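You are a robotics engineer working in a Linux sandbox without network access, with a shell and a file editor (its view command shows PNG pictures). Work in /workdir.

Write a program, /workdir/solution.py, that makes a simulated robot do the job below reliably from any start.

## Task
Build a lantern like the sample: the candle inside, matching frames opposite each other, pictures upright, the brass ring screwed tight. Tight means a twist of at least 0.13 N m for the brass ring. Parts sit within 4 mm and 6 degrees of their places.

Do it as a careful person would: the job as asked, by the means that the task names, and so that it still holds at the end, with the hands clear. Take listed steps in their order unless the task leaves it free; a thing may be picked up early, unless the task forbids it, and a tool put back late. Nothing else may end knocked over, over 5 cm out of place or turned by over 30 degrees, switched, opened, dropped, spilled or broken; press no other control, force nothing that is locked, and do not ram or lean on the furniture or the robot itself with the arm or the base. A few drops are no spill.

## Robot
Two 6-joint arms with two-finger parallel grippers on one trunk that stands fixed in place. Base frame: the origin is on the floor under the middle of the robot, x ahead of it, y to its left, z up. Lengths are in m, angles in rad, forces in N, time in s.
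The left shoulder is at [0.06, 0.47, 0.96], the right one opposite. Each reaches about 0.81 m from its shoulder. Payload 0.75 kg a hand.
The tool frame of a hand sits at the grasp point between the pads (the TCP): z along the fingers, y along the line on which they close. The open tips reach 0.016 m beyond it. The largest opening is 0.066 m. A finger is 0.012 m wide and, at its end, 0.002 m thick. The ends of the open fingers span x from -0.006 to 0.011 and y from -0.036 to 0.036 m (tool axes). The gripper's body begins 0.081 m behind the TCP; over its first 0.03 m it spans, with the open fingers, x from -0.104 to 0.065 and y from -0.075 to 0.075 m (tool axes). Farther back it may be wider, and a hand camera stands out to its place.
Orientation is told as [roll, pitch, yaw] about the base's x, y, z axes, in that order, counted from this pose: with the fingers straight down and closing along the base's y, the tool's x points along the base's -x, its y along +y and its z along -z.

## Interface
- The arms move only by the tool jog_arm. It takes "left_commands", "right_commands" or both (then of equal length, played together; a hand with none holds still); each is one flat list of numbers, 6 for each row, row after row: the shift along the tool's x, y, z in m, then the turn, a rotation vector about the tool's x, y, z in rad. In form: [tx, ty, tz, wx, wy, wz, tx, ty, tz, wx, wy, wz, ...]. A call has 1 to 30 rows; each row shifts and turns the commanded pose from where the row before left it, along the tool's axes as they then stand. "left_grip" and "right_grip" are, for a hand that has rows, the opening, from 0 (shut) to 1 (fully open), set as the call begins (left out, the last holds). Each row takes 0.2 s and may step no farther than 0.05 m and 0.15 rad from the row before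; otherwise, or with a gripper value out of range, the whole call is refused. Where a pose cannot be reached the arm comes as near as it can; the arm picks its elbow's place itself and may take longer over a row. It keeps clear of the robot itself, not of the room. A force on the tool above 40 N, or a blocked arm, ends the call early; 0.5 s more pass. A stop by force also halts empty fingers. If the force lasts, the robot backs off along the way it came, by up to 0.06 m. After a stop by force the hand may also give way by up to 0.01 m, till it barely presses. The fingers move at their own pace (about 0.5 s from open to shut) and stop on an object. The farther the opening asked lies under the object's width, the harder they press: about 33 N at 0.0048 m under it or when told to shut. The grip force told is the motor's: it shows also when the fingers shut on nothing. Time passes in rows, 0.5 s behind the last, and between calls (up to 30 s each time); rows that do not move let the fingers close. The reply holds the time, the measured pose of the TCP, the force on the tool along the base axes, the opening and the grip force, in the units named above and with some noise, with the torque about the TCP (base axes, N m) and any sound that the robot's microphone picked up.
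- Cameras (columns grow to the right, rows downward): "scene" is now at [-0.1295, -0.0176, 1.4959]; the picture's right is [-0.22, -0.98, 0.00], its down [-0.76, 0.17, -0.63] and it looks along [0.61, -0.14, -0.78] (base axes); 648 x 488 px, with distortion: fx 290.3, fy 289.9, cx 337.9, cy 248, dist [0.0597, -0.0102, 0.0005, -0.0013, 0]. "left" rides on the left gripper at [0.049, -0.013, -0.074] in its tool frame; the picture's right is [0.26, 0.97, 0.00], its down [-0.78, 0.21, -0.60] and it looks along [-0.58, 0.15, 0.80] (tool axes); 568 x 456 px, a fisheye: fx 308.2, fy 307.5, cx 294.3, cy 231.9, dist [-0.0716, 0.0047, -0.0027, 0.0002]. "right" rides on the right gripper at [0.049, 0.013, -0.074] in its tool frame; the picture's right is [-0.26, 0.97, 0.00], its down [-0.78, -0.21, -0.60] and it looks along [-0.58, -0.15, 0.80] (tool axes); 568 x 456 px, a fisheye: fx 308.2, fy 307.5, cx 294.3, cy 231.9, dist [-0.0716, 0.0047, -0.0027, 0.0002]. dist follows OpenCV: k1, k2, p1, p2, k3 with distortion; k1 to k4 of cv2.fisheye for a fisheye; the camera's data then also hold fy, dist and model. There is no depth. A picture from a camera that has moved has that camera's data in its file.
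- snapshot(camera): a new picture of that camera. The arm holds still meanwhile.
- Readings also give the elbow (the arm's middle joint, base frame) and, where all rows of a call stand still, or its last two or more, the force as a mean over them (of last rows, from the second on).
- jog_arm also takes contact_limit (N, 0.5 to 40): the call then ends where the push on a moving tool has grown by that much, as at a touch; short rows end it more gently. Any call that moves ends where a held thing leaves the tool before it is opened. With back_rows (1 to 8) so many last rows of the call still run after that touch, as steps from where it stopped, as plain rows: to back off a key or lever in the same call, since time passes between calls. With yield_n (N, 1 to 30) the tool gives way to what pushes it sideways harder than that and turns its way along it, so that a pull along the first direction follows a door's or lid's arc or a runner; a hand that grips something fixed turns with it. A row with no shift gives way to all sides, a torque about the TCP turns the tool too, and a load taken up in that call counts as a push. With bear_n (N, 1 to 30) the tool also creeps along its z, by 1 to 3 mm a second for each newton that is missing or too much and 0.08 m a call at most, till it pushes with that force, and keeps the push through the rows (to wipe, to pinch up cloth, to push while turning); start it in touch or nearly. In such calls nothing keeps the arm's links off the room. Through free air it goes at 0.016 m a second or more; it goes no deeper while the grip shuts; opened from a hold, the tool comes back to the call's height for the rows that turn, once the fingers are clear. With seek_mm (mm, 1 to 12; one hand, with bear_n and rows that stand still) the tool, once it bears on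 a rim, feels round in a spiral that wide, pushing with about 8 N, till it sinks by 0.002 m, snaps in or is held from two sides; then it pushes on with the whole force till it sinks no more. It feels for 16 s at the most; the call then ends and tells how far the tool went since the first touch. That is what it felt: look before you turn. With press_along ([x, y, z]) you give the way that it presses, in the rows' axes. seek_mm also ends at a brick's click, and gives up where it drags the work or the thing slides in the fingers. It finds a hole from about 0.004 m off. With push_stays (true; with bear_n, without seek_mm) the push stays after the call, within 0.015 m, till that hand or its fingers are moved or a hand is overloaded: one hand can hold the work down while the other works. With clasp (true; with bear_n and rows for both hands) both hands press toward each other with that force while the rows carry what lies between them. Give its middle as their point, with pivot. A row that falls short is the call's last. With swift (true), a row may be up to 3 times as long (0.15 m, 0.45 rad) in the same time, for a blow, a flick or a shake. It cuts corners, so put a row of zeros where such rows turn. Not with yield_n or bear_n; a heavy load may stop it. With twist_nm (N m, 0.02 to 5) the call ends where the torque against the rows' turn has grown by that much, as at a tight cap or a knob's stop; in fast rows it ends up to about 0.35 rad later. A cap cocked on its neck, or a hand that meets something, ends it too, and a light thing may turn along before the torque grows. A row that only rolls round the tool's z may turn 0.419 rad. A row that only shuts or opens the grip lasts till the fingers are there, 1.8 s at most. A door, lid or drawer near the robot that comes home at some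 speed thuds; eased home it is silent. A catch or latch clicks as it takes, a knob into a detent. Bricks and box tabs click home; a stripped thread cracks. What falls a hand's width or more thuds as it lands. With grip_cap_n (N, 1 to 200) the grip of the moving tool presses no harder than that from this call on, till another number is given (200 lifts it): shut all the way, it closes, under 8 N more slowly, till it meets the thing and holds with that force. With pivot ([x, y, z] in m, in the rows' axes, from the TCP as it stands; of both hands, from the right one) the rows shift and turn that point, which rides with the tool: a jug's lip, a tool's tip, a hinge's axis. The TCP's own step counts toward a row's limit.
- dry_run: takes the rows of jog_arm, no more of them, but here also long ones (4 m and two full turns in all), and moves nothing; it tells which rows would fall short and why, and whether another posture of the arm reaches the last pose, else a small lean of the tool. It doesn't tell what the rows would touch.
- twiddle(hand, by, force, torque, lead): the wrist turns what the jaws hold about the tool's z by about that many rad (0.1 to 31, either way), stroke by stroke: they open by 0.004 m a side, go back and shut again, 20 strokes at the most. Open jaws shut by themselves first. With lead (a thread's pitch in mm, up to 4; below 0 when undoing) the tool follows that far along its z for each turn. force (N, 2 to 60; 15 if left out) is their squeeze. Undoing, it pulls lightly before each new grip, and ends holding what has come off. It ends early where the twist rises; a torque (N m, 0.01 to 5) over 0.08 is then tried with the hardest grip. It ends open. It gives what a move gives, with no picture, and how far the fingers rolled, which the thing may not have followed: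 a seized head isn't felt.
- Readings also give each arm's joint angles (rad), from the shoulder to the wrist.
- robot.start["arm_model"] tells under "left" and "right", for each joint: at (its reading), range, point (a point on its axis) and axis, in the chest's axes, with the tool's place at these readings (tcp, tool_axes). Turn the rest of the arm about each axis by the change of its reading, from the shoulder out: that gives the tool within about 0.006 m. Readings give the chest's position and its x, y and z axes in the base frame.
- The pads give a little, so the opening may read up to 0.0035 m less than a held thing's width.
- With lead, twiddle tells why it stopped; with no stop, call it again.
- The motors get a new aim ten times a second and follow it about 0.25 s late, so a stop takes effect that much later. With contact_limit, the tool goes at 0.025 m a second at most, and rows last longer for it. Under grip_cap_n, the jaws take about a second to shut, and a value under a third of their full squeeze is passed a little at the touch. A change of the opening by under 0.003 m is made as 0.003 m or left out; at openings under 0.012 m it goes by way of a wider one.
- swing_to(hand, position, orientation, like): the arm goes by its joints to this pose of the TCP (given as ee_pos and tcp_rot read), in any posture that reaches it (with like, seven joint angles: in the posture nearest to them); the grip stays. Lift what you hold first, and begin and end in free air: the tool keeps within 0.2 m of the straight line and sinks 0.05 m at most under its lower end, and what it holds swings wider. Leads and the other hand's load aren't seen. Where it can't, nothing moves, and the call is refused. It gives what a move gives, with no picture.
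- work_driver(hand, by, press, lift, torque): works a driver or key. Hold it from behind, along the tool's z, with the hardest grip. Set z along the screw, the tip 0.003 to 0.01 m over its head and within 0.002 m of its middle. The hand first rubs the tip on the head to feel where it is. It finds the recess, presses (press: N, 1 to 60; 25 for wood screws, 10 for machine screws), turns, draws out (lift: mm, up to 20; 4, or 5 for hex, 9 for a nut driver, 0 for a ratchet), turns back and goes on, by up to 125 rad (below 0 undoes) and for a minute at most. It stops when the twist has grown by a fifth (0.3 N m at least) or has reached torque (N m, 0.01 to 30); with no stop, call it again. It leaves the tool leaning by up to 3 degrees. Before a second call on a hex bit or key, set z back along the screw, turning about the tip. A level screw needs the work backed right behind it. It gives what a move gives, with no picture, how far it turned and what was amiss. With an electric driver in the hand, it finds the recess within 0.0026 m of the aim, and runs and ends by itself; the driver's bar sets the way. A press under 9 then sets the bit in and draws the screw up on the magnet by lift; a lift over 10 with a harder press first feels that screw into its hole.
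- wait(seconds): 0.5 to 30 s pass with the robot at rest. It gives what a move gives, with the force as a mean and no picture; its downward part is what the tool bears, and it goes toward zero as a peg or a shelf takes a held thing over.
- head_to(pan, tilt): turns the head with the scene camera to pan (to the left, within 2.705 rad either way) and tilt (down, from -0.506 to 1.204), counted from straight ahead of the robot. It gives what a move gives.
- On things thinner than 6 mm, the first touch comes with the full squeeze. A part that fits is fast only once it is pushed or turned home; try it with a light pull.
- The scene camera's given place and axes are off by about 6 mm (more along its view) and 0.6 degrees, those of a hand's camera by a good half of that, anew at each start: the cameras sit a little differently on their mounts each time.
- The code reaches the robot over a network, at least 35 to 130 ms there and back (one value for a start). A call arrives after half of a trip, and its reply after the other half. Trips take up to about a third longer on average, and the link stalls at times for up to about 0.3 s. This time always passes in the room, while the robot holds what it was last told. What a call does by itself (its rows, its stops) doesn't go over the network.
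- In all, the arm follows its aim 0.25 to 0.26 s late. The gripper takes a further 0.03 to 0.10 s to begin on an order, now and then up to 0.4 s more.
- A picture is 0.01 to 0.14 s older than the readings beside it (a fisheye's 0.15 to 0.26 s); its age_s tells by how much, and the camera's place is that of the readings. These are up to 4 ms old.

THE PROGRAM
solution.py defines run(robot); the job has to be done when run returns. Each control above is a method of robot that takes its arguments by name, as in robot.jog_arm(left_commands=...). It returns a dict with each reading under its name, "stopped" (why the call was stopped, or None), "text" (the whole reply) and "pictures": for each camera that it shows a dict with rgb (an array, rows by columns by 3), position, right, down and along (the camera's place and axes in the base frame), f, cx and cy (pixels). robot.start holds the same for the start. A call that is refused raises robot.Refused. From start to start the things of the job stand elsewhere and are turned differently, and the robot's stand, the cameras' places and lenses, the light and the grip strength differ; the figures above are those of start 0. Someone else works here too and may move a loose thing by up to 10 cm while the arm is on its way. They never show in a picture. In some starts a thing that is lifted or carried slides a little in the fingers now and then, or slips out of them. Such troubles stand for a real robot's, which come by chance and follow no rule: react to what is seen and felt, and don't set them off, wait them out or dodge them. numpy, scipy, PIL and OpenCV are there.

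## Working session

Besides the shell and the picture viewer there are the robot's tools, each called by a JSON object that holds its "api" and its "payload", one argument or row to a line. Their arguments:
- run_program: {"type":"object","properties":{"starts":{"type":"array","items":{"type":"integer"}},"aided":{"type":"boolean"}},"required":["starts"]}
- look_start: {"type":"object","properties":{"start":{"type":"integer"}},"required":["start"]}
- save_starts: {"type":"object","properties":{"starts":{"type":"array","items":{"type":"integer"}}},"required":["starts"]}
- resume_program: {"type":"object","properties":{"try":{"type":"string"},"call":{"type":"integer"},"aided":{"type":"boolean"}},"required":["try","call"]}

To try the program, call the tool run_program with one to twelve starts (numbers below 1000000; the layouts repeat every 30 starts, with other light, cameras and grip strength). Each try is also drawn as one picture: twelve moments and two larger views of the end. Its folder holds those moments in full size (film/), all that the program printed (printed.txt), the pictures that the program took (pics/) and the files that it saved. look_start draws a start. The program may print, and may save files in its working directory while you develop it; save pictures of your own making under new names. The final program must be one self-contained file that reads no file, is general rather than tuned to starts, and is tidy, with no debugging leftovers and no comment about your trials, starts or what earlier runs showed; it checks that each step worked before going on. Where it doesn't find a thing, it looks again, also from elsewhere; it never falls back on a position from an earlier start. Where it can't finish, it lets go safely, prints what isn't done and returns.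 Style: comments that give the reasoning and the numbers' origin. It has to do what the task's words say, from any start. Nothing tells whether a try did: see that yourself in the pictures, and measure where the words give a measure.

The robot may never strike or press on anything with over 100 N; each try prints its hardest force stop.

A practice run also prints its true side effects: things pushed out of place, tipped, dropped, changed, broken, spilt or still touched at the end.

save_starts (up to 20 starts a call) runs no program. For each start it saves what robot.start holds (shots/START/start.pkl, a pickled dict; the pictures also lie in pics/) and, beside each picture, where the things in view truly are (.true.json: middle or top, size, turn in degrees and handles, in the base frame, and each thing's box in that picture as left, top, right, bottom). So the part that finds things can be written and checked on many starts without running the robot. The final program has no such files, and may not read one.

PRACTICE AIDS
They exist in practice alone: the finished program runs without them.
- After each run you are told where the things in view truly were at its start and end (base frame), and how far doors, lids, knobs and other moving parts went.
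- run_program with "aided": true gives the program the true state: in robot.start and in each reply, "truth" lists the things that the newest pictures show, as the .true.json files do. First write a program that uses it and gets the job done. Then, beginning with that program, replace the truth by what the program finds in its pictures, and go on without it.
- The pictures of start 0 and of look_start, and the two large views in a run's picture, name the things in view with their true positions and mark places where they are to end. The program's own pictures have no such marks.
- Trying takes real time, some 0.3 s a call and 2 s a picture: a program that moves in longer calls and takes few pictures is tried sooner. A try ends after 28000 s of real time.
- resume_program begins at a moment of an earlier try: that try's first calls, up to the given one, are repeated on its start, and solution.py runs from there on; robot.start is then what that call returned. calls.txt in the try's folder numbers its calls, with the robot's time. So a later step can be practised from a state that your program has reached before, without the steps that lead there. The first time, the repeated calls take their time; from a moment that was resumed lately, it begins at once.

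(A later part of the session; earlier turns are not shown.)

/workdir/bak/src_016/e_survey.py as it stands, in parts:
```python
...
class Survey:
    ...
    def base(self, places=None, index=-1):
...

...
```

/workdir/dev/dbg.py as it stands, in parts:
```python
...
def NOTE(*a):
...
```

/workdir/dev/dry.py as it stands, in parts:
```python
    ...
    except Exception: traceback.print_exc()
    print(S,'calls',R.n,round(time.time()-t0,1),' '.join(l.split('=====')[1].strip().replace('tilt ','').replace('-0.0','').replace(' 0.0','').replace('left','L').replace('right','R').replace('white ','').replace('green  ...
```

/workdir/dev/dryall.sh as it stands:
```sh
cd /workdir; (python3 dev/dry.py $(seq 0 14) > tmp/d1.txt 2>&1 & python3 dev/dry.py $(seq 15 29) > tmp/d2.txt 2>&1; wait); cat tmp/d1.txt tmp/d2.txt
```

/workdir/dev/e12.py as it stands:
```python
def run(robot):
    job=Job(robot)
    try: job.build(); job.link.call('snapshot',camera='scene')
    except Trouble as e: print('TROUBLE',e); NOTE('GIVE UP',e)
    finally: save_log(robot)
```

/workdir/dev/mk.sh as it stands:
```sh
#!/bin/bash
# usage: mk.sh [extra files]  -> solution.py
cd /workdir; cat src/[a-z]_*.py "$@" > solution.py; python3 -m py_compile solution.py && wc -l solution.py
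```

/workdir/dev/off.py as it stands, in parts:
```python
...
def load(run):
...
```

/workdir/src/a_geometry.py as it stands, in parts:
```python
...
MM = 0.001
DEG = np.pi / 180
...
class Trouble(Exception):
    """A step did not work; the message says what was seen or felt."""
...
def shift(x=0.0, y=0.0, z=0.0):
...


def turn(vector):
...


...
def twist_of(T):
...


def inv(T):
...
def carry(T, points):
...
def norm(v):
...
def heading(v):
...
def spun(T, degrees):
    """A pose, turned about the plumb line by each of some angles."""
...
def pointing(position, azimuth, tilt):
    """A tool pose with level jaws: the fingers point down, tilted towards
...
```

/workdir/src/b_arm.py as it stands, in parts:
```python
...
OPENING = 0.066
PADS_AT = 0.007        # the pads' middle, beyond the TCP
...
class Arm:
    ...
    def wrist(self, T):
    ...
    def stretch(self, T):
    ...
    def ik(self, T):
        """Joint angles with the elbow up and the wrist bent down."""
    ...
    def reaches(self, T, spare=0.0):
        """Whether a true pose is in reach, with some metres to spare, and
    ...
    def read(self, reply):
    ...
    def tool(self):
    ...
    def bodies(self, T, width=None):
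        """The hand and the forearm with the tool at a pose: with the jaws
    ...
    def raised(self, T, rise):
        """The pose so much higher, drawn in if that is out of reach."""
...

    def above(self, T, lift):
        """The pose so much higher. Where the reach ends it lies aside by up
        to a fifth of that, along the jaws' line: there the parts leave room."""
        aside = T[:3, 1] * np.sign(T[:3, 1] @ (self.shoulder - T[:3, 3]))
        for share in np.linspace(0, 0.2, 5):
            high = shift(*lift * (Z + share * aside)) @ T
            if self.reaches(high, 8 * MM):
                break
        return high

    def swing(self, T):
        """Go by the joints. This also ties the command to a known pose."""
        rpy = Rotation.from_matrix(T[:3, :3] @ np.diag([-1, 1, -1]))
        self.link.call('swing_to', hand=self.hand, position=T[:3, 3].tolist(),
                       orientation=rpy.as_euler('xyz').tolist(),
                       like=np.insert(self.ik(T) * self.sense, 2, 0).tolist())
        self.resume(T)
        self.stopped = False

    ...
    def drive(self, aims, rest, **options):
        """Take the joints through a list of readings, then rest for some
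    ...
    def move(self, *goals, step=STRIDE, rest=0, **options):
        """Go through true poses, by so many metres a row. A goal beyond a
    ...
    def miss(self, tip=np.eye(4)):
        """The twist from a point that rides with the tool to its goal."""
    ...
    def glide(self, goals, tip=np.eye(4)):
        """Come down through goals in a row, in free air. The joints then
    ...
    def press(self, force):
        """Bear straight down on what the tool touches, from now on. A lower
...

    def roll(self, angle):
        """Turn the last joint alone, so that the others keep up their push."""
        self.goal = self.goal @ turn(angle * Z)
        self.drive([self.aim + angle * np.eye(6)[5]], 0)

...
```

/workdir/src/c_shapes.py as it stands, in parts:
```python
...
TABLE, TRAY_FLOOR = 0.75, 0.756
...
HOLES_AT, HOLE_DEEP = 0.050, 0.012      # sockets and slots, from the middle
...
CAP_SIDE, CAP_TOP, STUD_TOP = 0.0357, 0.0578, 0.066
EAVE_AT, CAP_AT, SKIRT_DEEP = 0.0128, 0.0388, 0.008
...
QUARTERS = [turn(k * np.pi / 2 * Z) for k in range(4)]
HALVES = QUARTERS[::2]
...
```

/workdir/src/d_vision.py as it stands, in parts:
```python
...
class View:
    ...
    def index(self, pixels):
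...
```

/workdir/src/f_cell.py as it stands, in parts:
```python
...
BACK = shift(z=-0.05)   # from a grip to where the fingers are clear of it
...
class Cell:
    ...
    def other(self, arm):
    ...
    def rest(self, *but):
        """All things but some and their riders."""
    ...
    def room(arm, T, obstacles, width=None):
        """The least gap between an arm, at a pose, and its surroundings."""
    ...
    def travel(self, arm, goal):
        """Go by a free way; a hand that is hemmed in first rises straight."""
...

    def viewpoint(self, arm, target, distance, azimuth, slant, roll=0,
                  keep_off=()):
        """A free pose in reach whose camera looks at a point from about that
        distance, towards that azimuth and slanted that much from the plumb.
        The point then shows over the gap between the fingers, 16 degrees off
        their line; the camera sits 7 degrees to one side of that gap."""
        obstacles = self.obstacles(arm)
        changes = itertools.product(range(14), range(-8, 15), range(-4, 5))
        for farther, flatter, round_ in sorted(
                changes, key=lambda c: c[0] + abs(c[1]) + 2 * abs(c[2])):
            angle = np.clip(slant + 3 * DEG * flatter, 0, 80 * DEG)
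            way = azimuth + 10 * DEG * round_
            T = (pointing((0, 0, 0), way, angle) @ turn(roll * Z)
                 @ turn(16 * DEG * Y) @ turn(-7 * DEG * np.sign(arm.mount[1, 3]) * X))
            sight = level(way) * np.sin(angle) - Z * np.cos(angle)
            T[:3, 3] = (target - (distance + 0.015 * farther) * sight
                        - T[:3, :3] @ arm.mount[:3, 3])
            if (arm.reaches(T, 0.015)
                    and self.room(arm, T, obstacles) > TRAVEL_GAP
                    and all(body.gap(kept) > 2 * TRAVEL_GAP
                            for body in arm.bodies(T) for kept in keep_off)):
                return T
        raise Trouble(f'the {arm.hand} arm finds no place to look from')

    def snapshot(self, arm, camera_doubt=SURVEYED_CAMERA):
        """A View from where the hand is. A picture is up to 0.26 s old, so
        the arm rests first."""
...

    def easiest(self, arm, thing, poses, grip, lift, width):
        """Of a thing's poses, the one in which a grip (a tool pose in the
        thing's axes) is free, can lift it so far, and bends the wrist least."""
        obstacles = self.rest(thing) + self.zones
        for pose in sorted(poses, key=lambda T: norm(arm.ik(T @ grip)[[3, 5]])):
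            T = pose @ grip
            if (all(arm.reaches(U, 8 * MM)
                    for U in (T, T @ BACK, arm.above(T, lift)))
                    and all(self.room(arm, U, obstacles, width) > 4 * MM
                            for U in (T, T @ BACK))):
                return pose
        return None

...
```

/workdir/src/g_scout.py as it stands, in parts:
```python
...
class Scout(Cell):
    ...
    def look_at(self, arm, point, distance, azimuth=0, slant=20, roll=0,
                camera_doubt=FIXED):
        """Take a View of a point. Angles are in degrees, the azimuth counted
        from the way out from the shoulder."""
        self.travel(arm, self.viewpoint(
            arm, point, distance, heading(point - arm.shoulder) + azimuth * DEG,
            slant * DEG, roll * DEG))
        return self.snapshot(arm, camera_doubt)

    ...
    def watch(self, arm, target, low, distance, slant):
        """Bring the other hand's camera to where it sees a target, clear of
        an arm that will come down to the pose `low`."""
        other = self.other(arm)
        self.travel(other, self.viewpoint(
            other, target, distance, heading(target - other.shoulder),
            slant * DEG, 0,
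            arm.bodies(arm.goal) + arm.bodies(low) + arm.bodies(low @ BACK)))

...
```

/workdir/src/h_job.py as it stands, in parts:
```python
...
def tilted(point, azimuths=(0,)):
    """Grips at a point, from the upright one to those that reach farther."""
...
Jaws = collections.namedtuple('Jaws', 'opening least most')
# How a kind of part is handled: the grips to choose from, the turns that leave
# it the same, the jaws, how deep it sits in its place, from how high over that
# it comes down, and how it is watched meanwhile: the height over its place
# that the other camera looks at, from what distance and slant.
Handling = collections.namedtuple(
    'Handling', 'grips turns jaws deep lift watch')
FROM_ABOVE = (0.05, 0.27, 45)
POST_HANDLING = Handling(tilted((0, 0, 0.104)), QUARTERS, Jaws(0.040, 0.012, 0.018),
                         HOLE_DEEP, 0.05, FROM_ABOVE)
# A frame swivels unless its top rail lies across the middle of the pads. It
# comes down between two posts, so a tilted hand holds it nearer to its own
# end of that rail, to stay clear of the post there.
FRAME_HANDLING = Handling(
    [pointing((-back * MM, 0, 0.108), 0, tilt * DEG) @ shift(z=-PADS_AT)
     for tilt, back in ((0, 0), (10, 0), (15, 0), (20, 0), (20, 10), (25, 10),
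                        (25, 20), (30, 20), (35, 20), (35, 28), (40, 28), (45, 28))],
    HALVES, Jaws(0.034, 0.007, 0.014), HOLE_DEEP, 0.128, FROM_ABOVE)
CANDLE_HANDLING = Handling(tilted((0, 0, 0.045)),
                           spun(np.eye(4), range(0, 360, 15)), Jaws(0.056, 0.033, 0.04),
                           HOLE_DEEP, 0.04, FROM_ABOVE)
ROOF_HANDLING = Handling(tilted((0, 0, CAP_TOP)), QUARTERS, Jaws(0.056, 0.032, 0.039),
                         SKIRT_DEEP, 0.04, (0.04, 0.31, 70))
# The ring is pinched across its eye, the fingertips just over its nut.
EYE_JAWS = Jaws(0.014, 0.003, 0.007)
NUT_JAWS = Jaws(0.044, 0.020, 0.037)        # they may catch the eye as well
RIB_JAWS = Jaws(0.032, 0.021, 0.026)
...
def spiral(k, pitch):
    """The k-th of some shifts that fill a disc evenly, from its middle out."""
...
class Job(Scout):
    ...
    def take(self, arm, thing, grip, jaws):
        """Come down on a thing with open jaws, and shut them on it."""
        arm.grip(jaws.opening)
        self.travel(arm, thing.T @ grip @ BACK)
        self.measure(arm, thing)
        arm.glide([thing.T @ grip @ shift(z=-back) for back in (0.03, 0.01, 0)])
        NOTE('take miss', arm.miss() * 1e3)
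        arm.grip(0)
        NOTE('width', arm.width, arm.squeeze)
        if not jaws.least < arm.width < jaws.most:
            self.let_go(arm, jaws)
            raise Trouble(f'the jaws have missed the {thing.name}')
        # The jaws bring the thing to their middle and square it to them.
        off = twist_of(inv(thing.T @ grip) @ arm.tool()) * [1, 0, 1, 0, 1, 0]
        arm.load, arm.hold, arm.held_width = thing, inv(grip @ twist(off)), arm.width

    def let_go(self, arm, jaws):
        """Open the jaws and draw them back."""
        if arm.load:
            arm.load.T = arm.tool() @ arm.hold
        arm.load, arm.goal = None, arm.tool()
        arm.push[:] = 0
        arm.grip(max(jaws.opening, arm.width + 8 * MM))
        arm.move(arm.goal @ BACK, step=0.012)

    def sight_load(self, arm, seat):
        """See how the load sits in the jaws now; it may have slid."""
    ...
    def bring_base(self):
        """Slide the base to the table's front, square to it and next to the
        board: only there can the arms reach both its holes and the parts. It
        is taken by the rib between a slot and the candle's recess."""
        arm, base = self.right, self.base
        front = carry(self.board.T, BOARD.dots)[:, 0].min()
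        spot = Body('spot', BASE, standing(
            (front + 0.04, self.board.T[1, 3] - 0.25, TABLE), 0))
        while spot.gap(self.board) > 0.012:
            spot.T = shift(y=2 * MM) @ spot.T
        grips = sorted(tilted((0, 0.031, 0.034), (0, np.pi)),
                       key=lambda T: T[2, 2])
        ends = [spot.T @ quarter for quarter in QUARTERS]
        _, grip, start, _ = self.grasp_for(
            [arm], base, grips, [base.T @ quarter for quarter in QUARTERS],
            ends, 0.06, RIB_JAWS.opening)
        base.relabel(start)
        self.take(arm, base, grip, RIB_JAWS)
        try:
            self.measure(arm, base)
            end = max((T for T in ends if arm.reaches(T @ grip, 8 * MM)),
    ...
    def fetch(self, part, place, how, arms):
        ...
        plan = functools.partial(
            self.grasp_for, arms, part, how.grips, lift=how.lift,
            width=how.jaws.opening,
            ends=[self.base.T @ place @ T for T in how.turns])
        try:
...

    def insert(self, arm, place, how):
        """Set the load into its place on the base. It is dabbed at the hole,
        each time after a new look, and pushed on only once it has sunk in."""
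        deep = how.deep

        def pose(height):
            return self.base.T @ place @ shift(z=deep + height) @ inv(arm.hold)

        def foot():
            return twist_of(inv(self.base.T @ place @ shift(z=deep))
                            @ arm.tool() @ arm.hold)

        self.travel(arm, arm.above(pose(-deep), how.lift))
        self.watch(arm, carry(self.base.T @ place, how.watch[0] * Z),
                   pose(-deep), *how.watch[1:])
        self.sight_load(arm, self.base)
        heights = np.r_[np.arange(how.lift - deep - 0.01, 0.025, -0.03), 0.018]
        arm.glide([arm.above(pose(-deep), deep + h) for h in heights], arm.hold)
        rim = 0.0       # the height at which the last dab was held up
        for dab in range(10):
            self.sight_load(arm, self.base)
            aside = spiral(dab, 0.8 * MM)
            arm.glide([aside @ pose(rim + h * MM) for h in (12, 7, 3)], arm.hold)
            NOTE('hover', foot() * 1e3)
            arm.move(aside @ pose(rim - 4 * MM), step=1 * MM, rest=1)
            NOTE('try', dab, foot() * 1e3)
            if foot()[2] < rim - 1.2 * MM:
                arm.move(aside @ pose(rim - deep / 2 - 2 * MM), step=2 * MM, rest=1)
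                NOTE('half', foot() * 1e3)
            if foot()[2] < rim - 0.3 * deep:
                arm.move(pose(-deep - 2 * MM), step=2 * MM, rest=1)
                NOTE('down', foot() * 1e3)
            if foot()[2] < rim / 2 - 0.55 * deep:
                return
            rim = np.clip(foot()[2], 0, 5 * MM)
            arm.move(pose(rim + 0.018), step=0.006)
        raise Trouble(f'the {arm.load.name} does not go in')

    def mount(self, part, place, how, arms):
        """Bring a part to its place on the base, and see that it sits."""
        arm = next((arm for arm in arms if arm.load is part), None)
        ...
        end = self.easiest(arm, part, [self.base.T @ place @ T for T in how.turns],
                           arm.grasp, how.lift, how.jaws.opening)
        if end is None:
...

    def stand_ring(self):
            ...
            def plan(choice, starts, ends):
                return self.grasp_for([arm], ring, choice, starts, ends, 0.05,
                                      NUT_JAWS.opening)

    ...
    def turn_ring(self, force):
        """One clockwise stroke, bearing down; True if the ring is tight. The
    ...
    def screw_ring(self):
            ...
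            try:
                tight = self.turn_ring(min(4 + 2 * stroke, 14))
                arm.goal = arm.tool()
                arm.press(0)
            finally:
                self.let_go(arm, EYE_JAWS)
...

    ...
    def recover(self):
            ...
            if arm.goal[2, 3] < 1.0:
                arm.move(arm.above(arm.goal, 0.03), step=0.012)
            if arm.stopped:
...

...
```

```bash
cd /workdir && python3 - <<'E'
def sub(f,a,b,n=1):
    s=open(f).read(); assert s.count(a)>=1,(f,a); open(f,'w').write(s.replace(a,b) if n==0 else s.replace(a,b,n))
def cut(f,a,b,new):
    s=open(f).read(); i=s.index(a); j=s.index(b,i); open(f,'w').write(s[:i]+new+s[j:])
f='src/b_arm.py'
cut(f,'    def above(self','    def swing','')
sub(f,'''    def roll(self, angle):''','''    def relax(self):
        """Stop pushing, and stay where the tool has got to. The slight rise
        turns the shoulder's friction round, so that the hand is easy to lift."""
        self.goal = self.tool()
        self.trim[:] = self.push[:] = 0
        self.move(shift(z=0.5 * MM) @ self.goal, rest=1)

    def jiggle(self):
        """Shake the load by some 2 mm and 1 degree, with the waist and the
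        wrist. The other joints hold still, and so keep up their push."""
        beats = np.sin(np.outer(np.arange(1, 17), [1, 0, 0, 0, 2, 3]) * np.pi / 8)
        self.drive(self.aim + beats * [0.003, 0, 0, 0, 0.005, 0.02], 1)

    def roll(self, angle):''')
f='src/f_cell.py'
sub(f,'arm.move(arm.above(arm.goal, 0.03), step=0.012)','arm.move(arm.raised(arm.goal, 0.03), step=0.012)')
sub(f,'''    def viewpoint(self, arm, target, distance, azimuth, slant, roll=0,
                  keep_off=()):
        """A free pose in reach whose camera looks at a point from about that
        distance, towards that azimuth and slanted that much from the plumb.
        The point then shows over the gap between the fingers, 16 degrees off
        their line; the camera sits 7 degrees to one side of that gap."""''','''    def face(self, arm, target, distance, azimuth, slant, roll=0, keep_off=()):
        """Bring a camera to look at a point from about that distance, towards
        that azimuth and slanted that much from the plumb. The point then shows
        over the gap between the fingers, 16 degrees off their line; the camera
        sits 7 degrees to one side of that gap. Open jaws hide least."""''')
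sub(f,'''                            for body in arm.bodies(T) for kept in keep_off)):
                return T
''','''                            for body in arm.bodies(T) for kept in keep_off)):
                self.travel(arm, T)
                if not arm.load and arm.width < OPENING - 3 * MM:
                    arm.grip(OPENING)
                return
''')
s=open(f).read(); i=s.index('    def easiest(')
open(f,'w').write(s[:i]+'''    def easiest(self, arm, thing, poses, grip, width, gap, lift, askew=0):
        """Of a thing's poses, the one that bends the wrist least in a grip (a
        tool pose in the thing's axes). Jaws so wide must keep a gap to all
        else, and be able to lift it so far; past 7 cm they may turn it askew."""
        obstacles = self.rest(thing) + self.zones
        for pose in sorted(poses, key=lambda T: norm(arm.ik(T @ grip)[[3, 5]])):
            T = pose @ grip
            if (all(arm.reaches(U, 8 * MM)
                    for U in (T, T @ BACK, shift(z=min(lift, 0.07)) @ T))
                    and any(arm.reaches(U @ grip, 8 * MM) for U in
                            spun(shift(z=lift) @ pose, (-askew, askew)))
                    and all(self.room(arm, U, obstacles, width) > gap
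                            for U in (T, T @ BACK))):
                return pose
        return None

    def grasp_for(self, arms, thing, grips, starts, ends, width, lift, askew=0):
        """The first grip with which an arm can take a thing in one of the
        poses `starts` and set it down in one of the `ends`. Returns the arm,
        the grip and these two poses. At need the fingers may brush past what
        stands next to it."""
        for gap, grip, arm in itertools.product((4 * MM, -2 * MM), grips, arms):
            start = self.easiest(arm, thing, starts, grip, width, gap, 0.02)
            if start is not None:
                end = self.easiest(arm, thing, ends, grip, width, 4 * MM, lift,
                                   askew)
                if end is not None:
                    return arm, grip, start, end
        raise Trouble(f'no hand can get at the {thing.name}')
''')
f='src/g_scout.py'
sub(f,'''        self.travel(arm, self.viewpoint(
            arm, point, distance, heading(point - arm.shoulder) + azimuth * DEG,
            slant * DEG, roll * DEG))''','''        self.face(arm, point, distance,
                  heading(point - arm.shoulder) + azimuth * DEG, slant * DEG,
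                  roll * DEG)''')
sub(f,'''        self.travel(other, self.viewpoint(
            other, target, distance, heading(target - other.shoulder),
            slant * DEG, 0,
            arm.bodies(arm.goal) + arm.bodies(low) + arm.bodies(low @ BACK)))''','''        self.face(other, target, distance, heading(target - other.shoulder),
                  slant * DEG, 0, [body for T in (arm.goal, low, low @ BACK)
                                   for body in arm.bodies(T)])''')
f='src/h_job.py'
cut(f,'# How a kind of part is handled','# The ring is pinched across','''# How a kind of part is handled: the grips to choose from, the turns that leave
# it the same, the jaws, how deep it sits in its place, from how high over that
# it comes down and by how many degrees askew, and how it is watched meanwhile:
# the height over its place that the other camera looks at, from what distance
# and slant.
Handling = collections.namedtuple(
    'Handling', 'grips turns jaws deep lift askew watch')
FROM_ABOVE = (0.05, 0.27, 45)
POST_HANDLING = Handling(tilted((0, 0, 0.104)), QUARTERS, Jaws(0.040, 0.012, 0.018),
                         HOLE_DEEP, 0.05, 0, FROM_ABOVE)
# A frame swivels unless its top rail lies across the middle of the pads. It
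# comes down between two posts, so a tilted hand holds it nearer to its own
# end of that rail, to stay clear of the post there. Square to the posts it
# would pass their tops by 4 mm; 40 degrees askew it has 11 mm to spare.
FRAME_HANDLING = Handling(
    [pointing((-back * MM, 0, 0.108), 0, tilt * DEG) @ shift(z=-PADS_AT)
     for tilt, back in ((0, 0), (10, 0), (15, 0), (20, 0), (25, 0), (25, 10),
                        (30, 10), (30, 15), (35, 15), (35, 20), (40, 20), (40, 28), (45, 28))],
    HALVES, Jaws(0.034, 0.007, 0.014), HOLE_DEEP, 0.135, 40, FROM_ABOVE)
CANDLE_HANDLING = Handling(tilted((0, 0, 0.045)),
                           spun(np.eye(4), range(0, 360, 15)), Jaws(0.056, 0.033, 0.04),
                           HOLE_DEEP, 0.04, 0, FROM_ABOVE)
ROOF_HANDLING = Handling(tilted((0, 0, CAP_TOP)), QUARTERS, Jaws(0.056, 0.032, 0.039),
                         SKIRT_DEEP, 0.04, 0, (0.04, 0.31, 70))
''')
sub(f,'''        NOTE('take miss', arm.miss() * 1e3)
''','''        NOTE('take miss', arm.miss() * 1e3)
        if jaws is EYE_JAWS:    # the shutting fingertips ride up the nut's dome
            arm.relax()
''')
sub(f,'''        if arm.load:
            arm.load.T = arm.tool() @ arm.hold
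        arm.load, arm.goal = None, arm.tool()
        arm.push[:] = 0
''','''        if arm.load:
            arm.load.T = arm.tool() @ arm.hold
        if arm.push.any():
            arm.relax()
        arm.load, arm.goal = None, arm.tool()
''')
sub(f,'ends, 0.06, RIB_JAWS.opening)','ends, RIB_JAWS.opening, 0.04)')
sub(f,'''            self.grasp_for, arms, part, how.grips, lift=how.lift,
            width=how.jaws.opening,''','''            self.grasp_for, arms, part, how.grips, width=how.jaws.opening,
            lift=how.lift, askew=how.askew,''')
cut(f,'    def insert(self','    def mount','''    def insert(self, arm, place, how):
        """Set the load into its place on the base. It is dabbed at the hole,
        each time after a new look, and pushed on only while it sinks."""
        deep, top = how.deep, how.lift - how.deep

        def pose(height, askew=0):
            return (self.base.T @ place @ shift(z=deep + height)
                    @ turn(askew * DEG * Z) @ inv(arm.hold))

        def foot():
            return twist_of(inv(self.base.T @ place @ shift(z=deep))
                            @ arm.tool() @ arm.hold)

        def sinks(aside):
            """Lower it by 6 mm. One that is held up may have caught the hole
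            with its chamfer, and then a push and a jiggle bring it in."""
            height = max(foot()[2] - 6 * MM, -deep - 2 * MM)
            arm.move(aside @ pose(height), step=1.2 * MM, rest=1)
            NOTE('try', foot() * 1e3)
            if foot()[2] > max(height + 2.5 * MM, 2 * MM - deep):
                arm.press(3)
                arm.jiggle()
                NOTE('jiggled', foot() * 1e3)
            return foot()[2] < height + 2.5 * MM

        askew = min((how.askew, -how.askew),
                    key=lambda angle: arm.stretch(pose(top, angle)))
        way_out = [pose(0.018), pose(min(0.04, top), askew), pose(top, askew)]
        there = norm(foot() * [1, 1, 0.3, 0.1, 0.1, 0.1]) < 0.015
        if not there:
            self.travel(arm, way_out[-1])
        try:
            self.watch(arm, carry(self.base.T @ place, how.watch[0] * Z),
                       pose(-deep), *how.watch[1:])
            self.sight_load(arm, self.base)
            if askew and not there:
                arm.glide([pose(h, askew) for h in (top - 0.008, 0.09, 0.06)],
                          arm.hold)
                self.sight_load(arm, self.base)
                arm.glide([pose(h, share * askew) for h, share in
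                           ((0.05, 0.8), (0.042, 0.6), (0.03, 0.3))], arm.hold)
                NOTE('between', foot() * 1e3)
            arm.glide([pose(0.025), pose(0.018)], arm.hold)
            for dab in range(10):
                self.sight_load(arm, self.base)
                aside = spiral(dab, 0.8 * MM)
                arm.glide([aside @ pose(h * MM) for h in (12, 7, 3)], arm.hold)
                NOTE('hover', dab, foot() * 1e3)
                while foot()[2] > 1 * MM - deep and sinks(aside):
                    aside = np.eye(4) if foot()[2] < -5 * MM else aside
                # The pictures may be wrong about its height by 4 mm.
                if foot()[2] < -0.55 * deep:
                    return
                arm.push[:] = 0
                arm.move(pose(0.018), step=0.006)
            raise Trouble(f'the {arm.load.name} does not go in')
        except Trouble:
            arm.push[:] = 0
            arm.move(*(T for T in way_out if T[2, 3] > arm.goal[2, 3] - 0.01),
                     step=0.012)
            raise

''')
sub(f,'arm.grasp, how.lift, how.jaws.opening)','arm.grasp, how.jaws.opening, 2 * MM, how.lift, how.askew)')
sub(f,'''                return self.grasp_for([arm], ring, choice, starts, ends, 0.05,
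                                      NUT_JAWS.opening)''','''                return self.grasp_for([arm], ring, choice, starts, ends,
                                      NUT_JAWS.opening, 0.05)''')
sub(f,'''                tight = self.turn_ring(min(4 + 2 * stroke, 14))
                arm.goal = arm.tool()
                arm.press(0)
''','''                tight = self.turn_ring(min(4 + 2 * stroke, 14))
''')
sub(f,'arm.move(arm.above(arm.goal, 0.03), step=0.012)','arm.move(arm.raised(arm.goal, 0.03), step=0.012)')
E
grep -n "above(\|viewpoint" src/*.py; dev/mk.sh dev/dbg.py dev/e12.py; sed -i "s/.replace('-0.0','').replace(' 0.0','')/.replace(' 0 0',' 0')/" dev/dry.py; bash dev/dryall.sh | cut -c1-170
```

```text
1931 solution.py
0 calls 527 12.9 candle R 0, p R 25 0, p L 15 0, p L 10 0, p L 10 0, f L 25 -3, f L 10 -1, f L 40 -24, f L 10 -1, roof R 0,
1 calls 567 13.5 candle R 0, ring 0 104, ring 47 16, p L 10 0, p L 0, p L 0, p L 0, f L 10 -1, f L 0, f L 10 -1, f L 0, roof R 0,
2 calls 534 11.3 candle R 0, ring 41 11, p R 10 0, p L 10 0, p L 0, p L 0, f L 15 -2, f L 0, f R 30 -14, f L 10 -1, roof R 0,
3 calls 555 11.7 candle R 0, ring 0 104, ring 47 16, p R 0, p R 0, p R 0, p L 10 0, f R 20 -2, f L 15 -2, f R 10 -1, f L 25 -3, roof R 0,
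4 calls 557 11.2 candle R 0, ring 41 10, p R 15 0, p R 20 0, p L 20 0, p L 20 0, f L 30 -14, f L 15 -2, f R 35 -19, f L 20 -2, roof R 0,
5 calls 554 13.1 candle R 0, ring 47 16, p L 0, p L 0, p L 0, p L 0, f L 0, f L 0, f L 0, f L 0, roof R 10 0,
6 calls 530 9.6 candle R 25 0, p L 25 0, p L 0, p L 0, p L 10 0, f L 20 -2, f L 0, f L 20 -2, f L 0, roof R 40 0,
7 calls 548 10.9 candle R 0, ring 47 9, p R 25 0, p L 15 0, p L 10 0, p L 10 0, f L 25 -3, f L 10 -1, f L 45 -33, f L 15 -2, roof R 0,
8 calls 533 14.5 candle R 30 0, ring 41 16, p L 15 0, p L 0, p L 0, p L 10 0, f L 10 -1, f L 0, f L 10 -1, f L 0, roof R 45 0,
9 calls 531 12.7 candle R 0, p L 10 0, p L 0, p L 0, p L 0, f L 0, f L 0, f L 10 -1, f L 0, roof R 0,
10 calls 554 10.7 candle R 0, ring 47 16, p L 20 0, p L 0, p L 0, p L 0, f L 15 -2, f L 0, f L 15 -2, f L 0, roof R 10 0,
11 calls 506 11.8 candle R 0, p L 15 0, p L 0, p L 0, p L 0, f L 10 -1, f L 0, f L 20 -2, f L 0, roof R 0,
12 calls 532 11.0 candle R 0, ring 47 16, p R 25 0, p L 20 0, p L 10 0, p L 15 0, f L 25 -13, f L 10 -1, f L 45 -33, f L 15 -2, roof R 10 0,
13 calls 552 13.7 candle R 0, ring 41 16, p L 10 0, p L 0, p L 0, p L 0, f L 10 -1, f L 0, f L 15 -2, f L 0, roof R 0,
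14 calls 531 12.0 candle R 15 0, p L 10 0, p L 0, p L 0, p L 0, f L 10 -1, f L 0, f L 10 -1, f L 0, roof R 30 0,
15 calls 529 12.5 candle R 0, p L 0, p L 0, p L 0, p L 0, f L 0, f L 0, f L 0, f L 0, roof R 10 0,
16 calls 546 11.5 candle R 0, ring 47 16, p R 10 0, p L 0, p L 0, p L 0, f L 10 -1, f L 0, f L 20 -2, f L 0, roof R 0,
17 calls 553 12.3 candle R 0, ring 47 10, p R 10 0, p L 10 0, p L 0, p L 0, f L 10 -1, f L 0, f L 30 -14, f L 0, roof R 0,
18 calls 566 11.9 candle R 10 0, ring 0 98, ring 47 10, p L 0, p L 0, p L 0, p L 0, f L 0, f L 0, f L 0, f L 0, roof R 20 0,
19 calls 571 12.9 candle R 15 0, ring 0 104, ring 41 16, p L 0, p L 0, p L 0, p L 0, f L 0, f L 0, f L 0, f L 0, roof R 25 0,
20 calls 533 10.6 candle R 0, ring 47 16, p R 35 0, p L 20 0, p L 15 0, p L 20 0, f L 25 -13, f L 10 -1, f L 45 -33, f L 15 -2, roof R 10 0,
21 calls 532 9.7 candle R 0, p R 0, p L 10 0, p L 0, p L 0, f L 20 -2, f L 0, f R 25 -3, f L 10 -1, roof R 0,
22 calls 536 13.6 candle R 10 0, ring 47 16, p L 30 0, p L 10 0, p L 10 0, p L 10 0, f L 20 -2, f L 10 -1, f L 25 -13, f L 10 -1, roof R 25 0,
23 calls 530 13.0 candle R 20 0, p L 0, p L 0, p L 0, p L 0, f L 0, f L 0, f L 0, f L 0, roof R 30 0,
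24 calls 514 10.8 candle R 10 0, p L 0, p L 0, p L 0, p L 0, f L 0, f L 0, f L 0, f L 0, roof R 20 0,
25 calls 507 10.4 candle R 0, p L 0, p L 0, p L 0, p L 0, f L 0, f L 0, f L 0, f L 0, roof R 10 0,
26 calls 526 13.2 candle R 0, p L 0, p L 0, p L 0, p L 0, f L 0, f L 0, f L 0, f L 0, roof R 10 0,
27 calls 528 11.2 candle R 10 0, p L 30 0, p L 10 0, p L 10 0, p L 10 0, f L 20 -2, f L 10 -1, f L 25 -13, f L 10 -1, roof R 25 0,
28 calls 575 13.8 candle R 0, ring 0 99, ring 41 11, p L 0, p L 0, p L 0, p L 0, f L 0, f L 0, f L 0, f L 0, roof R 10 0,
29 calls 551 13.9 candle R 10 0, ring 0 104, ring 41 16, p L 0, p L 0, p L 0, p L 0, f L 0, f L 0, f L 0, f L 0, roof R 20 0,
```

```bash
cd /workdir && python3 - <<'E'
def sub(f,a,b,n=1):
    s=open(f).read(); assert s.count(a)>=1,(f,a); open(f,'w').write(s.replace(a,b) if n==0 else s.replace(a,b,n))
f='src/h_job.py'
sub(f,'''        """Slide the base to the table's front, square to it and next to the
        board: only there can the arms reach both its holes and the parts. It
        is taken by the rib between a slot and the candle's recess."""''','''        """Slide the base to the table's front, between the arms or as near to
        that as the board allows: only there can they reach all its holes. A
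        corner then points at the left shoulder, so that no slot is the
        farthest. It is taken by the rib between a slot and the recess."""''')
sub(f,'''            (front + 0.04, self.board.T[1, 3] - 0.25, TABLE), 0))
        while spot.gap(self.board) > 0.012:''','''            (front + 0.04, self.board.T[1, 3] - 0.25, TABLE), -9 * DEG))
        while spot.gap(self.board) > 0.01 and spot.T[1, 3] < 0.04:''')
sub('src/f_cell.py','min(lift, 0.07)','min(lift, 0.05)')
sub('src/f_cell.py','past 7 cm','past 5 cm')
E
dev/mk.sh dev/dbg.py dev/e12.py; bash dev/dryall.sh | cut -d' ' -f1,5- | sed 's/ 0,/,/g' | cut -c1-170
```

```text
1932 solution.py
0 candle R, p R 25, p L 15, p L 10, p L 10, f L 25 -3, f L 10 -1, f L 30 -14, f L 10 -1, roof R,
1 candle R, ring 0 104, ring 47 16, p L 10, p L, p L, p L, f L 10 -1, f L, f L 10 -1, f L, roof R,
2 candle R, ring 41 11, p R 10, p L 10, p L, p L, f L 20 -2, f L, f L 25 -3, f L 10 -1, roof R,
3 candle R, ring 0 104, ring 47 16, p R, p R, p R, p L 10, f R 20 -2, f L 15 -2, f R 10 -1, f L 20 -2, roof R,
4 candle R, ring 41 10, p R 15, p R 20, p L 20, p L 20, f L 30 -18, f L 15 -2, f R 35 -19, f L 15 -2, roof R,
5 candle R, ring 47 16, p L, p L, p L, p L, f L, f L, f L, f L, roof R 10,
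6 candle R 20, p L 30, p L 10, p L 10, p L 10, f L 25 -3, f L 10 -1, f L 20 -2, f L 10 -1, roof R 30,
7 candle R, ring 47 9, p R 25, p L 15, p L 15, p L 10, f L 25 -13, f L 10 -1, f L 30 -18, f L 10 -1, roof R,
8 candle R 15, ring 41 16, p L 25, p L, p L 10, p L 10, f L 20 -2, f L, f L 20 -2, f L, roof R 25,
9 candle R, p L 10, p L, p L, p L, f L 10 -1, f L, f L 10 -1, f L, roof R,
10 candle R, ring 47 16, p L 20, p L, p L, p L, f L 15 -2, f L, f L 15 -2, f L, roof R 10,
11 candle R, p L 20, p L, p L, p L, f L 15 -2, f L, f L 15 -2, f L, roof R,
12 candle R, ring 47 16, p R 25, p L 20, p L 15, p L 15, f L 30 -14, f L 15 -2, f L 35 -19, f L 15 -2, roof R,
13 candle R, ring 41 16, p L 10, p L, p L, p L, f L 10 -1, f L, f L 15 -2, f L, roof R,
14 candle R 10, p L 20, p L, p L, p L, f L 15 -2, f L, f L 15 -2, f L, roof R 20,
15 candle R, p L, p L, p L, p L, f L, f L, f L, f L, roof R 10,
16 candle R, ring 47 16, p R 10, p L, p L, p L, f L 10 -1, f L, f L 15 -2, f L, roof R,
17 candle R, ring 47 10, p R 10, p L, p L, p L, f L 15 -2, f L, f L 20 -2, f L, roof R,
18 candle R, ring 0 98, ring 47 10, p L, p L, p L, p L, f L, f L, f L, f L, roof R 10,
19 candle R, ring 0 104, ring 41 16, p L, p L, p L, p L, f L, f L, f L, f L, roof R 10,
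20 candle R, ring 47 16, p R 35, p L 20, p L 20, p L 20, f L 30 -18, f L 15 -2, f L 35 -19, f L 15 -2, roof R 10,
21 candle R, p R, p L 10, p L, p L, f L 20 -2, f L, f R 25 -3, f L 10 -1, roof R,
22 candle R 10, ring 47 16, p L 35, p L 10, p L 10, p L 10, f L 25 -3, f L 10 -1, f L 25 -3, f L 10 -1, roof R 20,
23 candle R, p L, p L, p L, p L, f L, f L, f L, f L, roof R 10,
24 candle R, p L 10, p L, p L, p L, f L 10 -1, f L, f L 10 -1, f L, roof R 10,
25 candle R, p L, p L, p L, p L, f L, f L, f L, f L, roof R 10,
26 candle R, p L, p L, p L, p L, f L, f L, f L, f L, roof R 10,
27 candle R 10, p L 35, p L 10, p L 10, p L 10, f L 25 -3, f L 10 -1, f L 25 -3, f L 10 -1, roof R 20,
28 candle R, ring 0 99, ring 41 11, p L, p L, p L, p L, f L, f L, f L, f L, roof R 10,
29 candle R, ring 0 104, ring 41 16, p L, p L, p L, p L, f L, f L, f L, f L, roof R 10,
```

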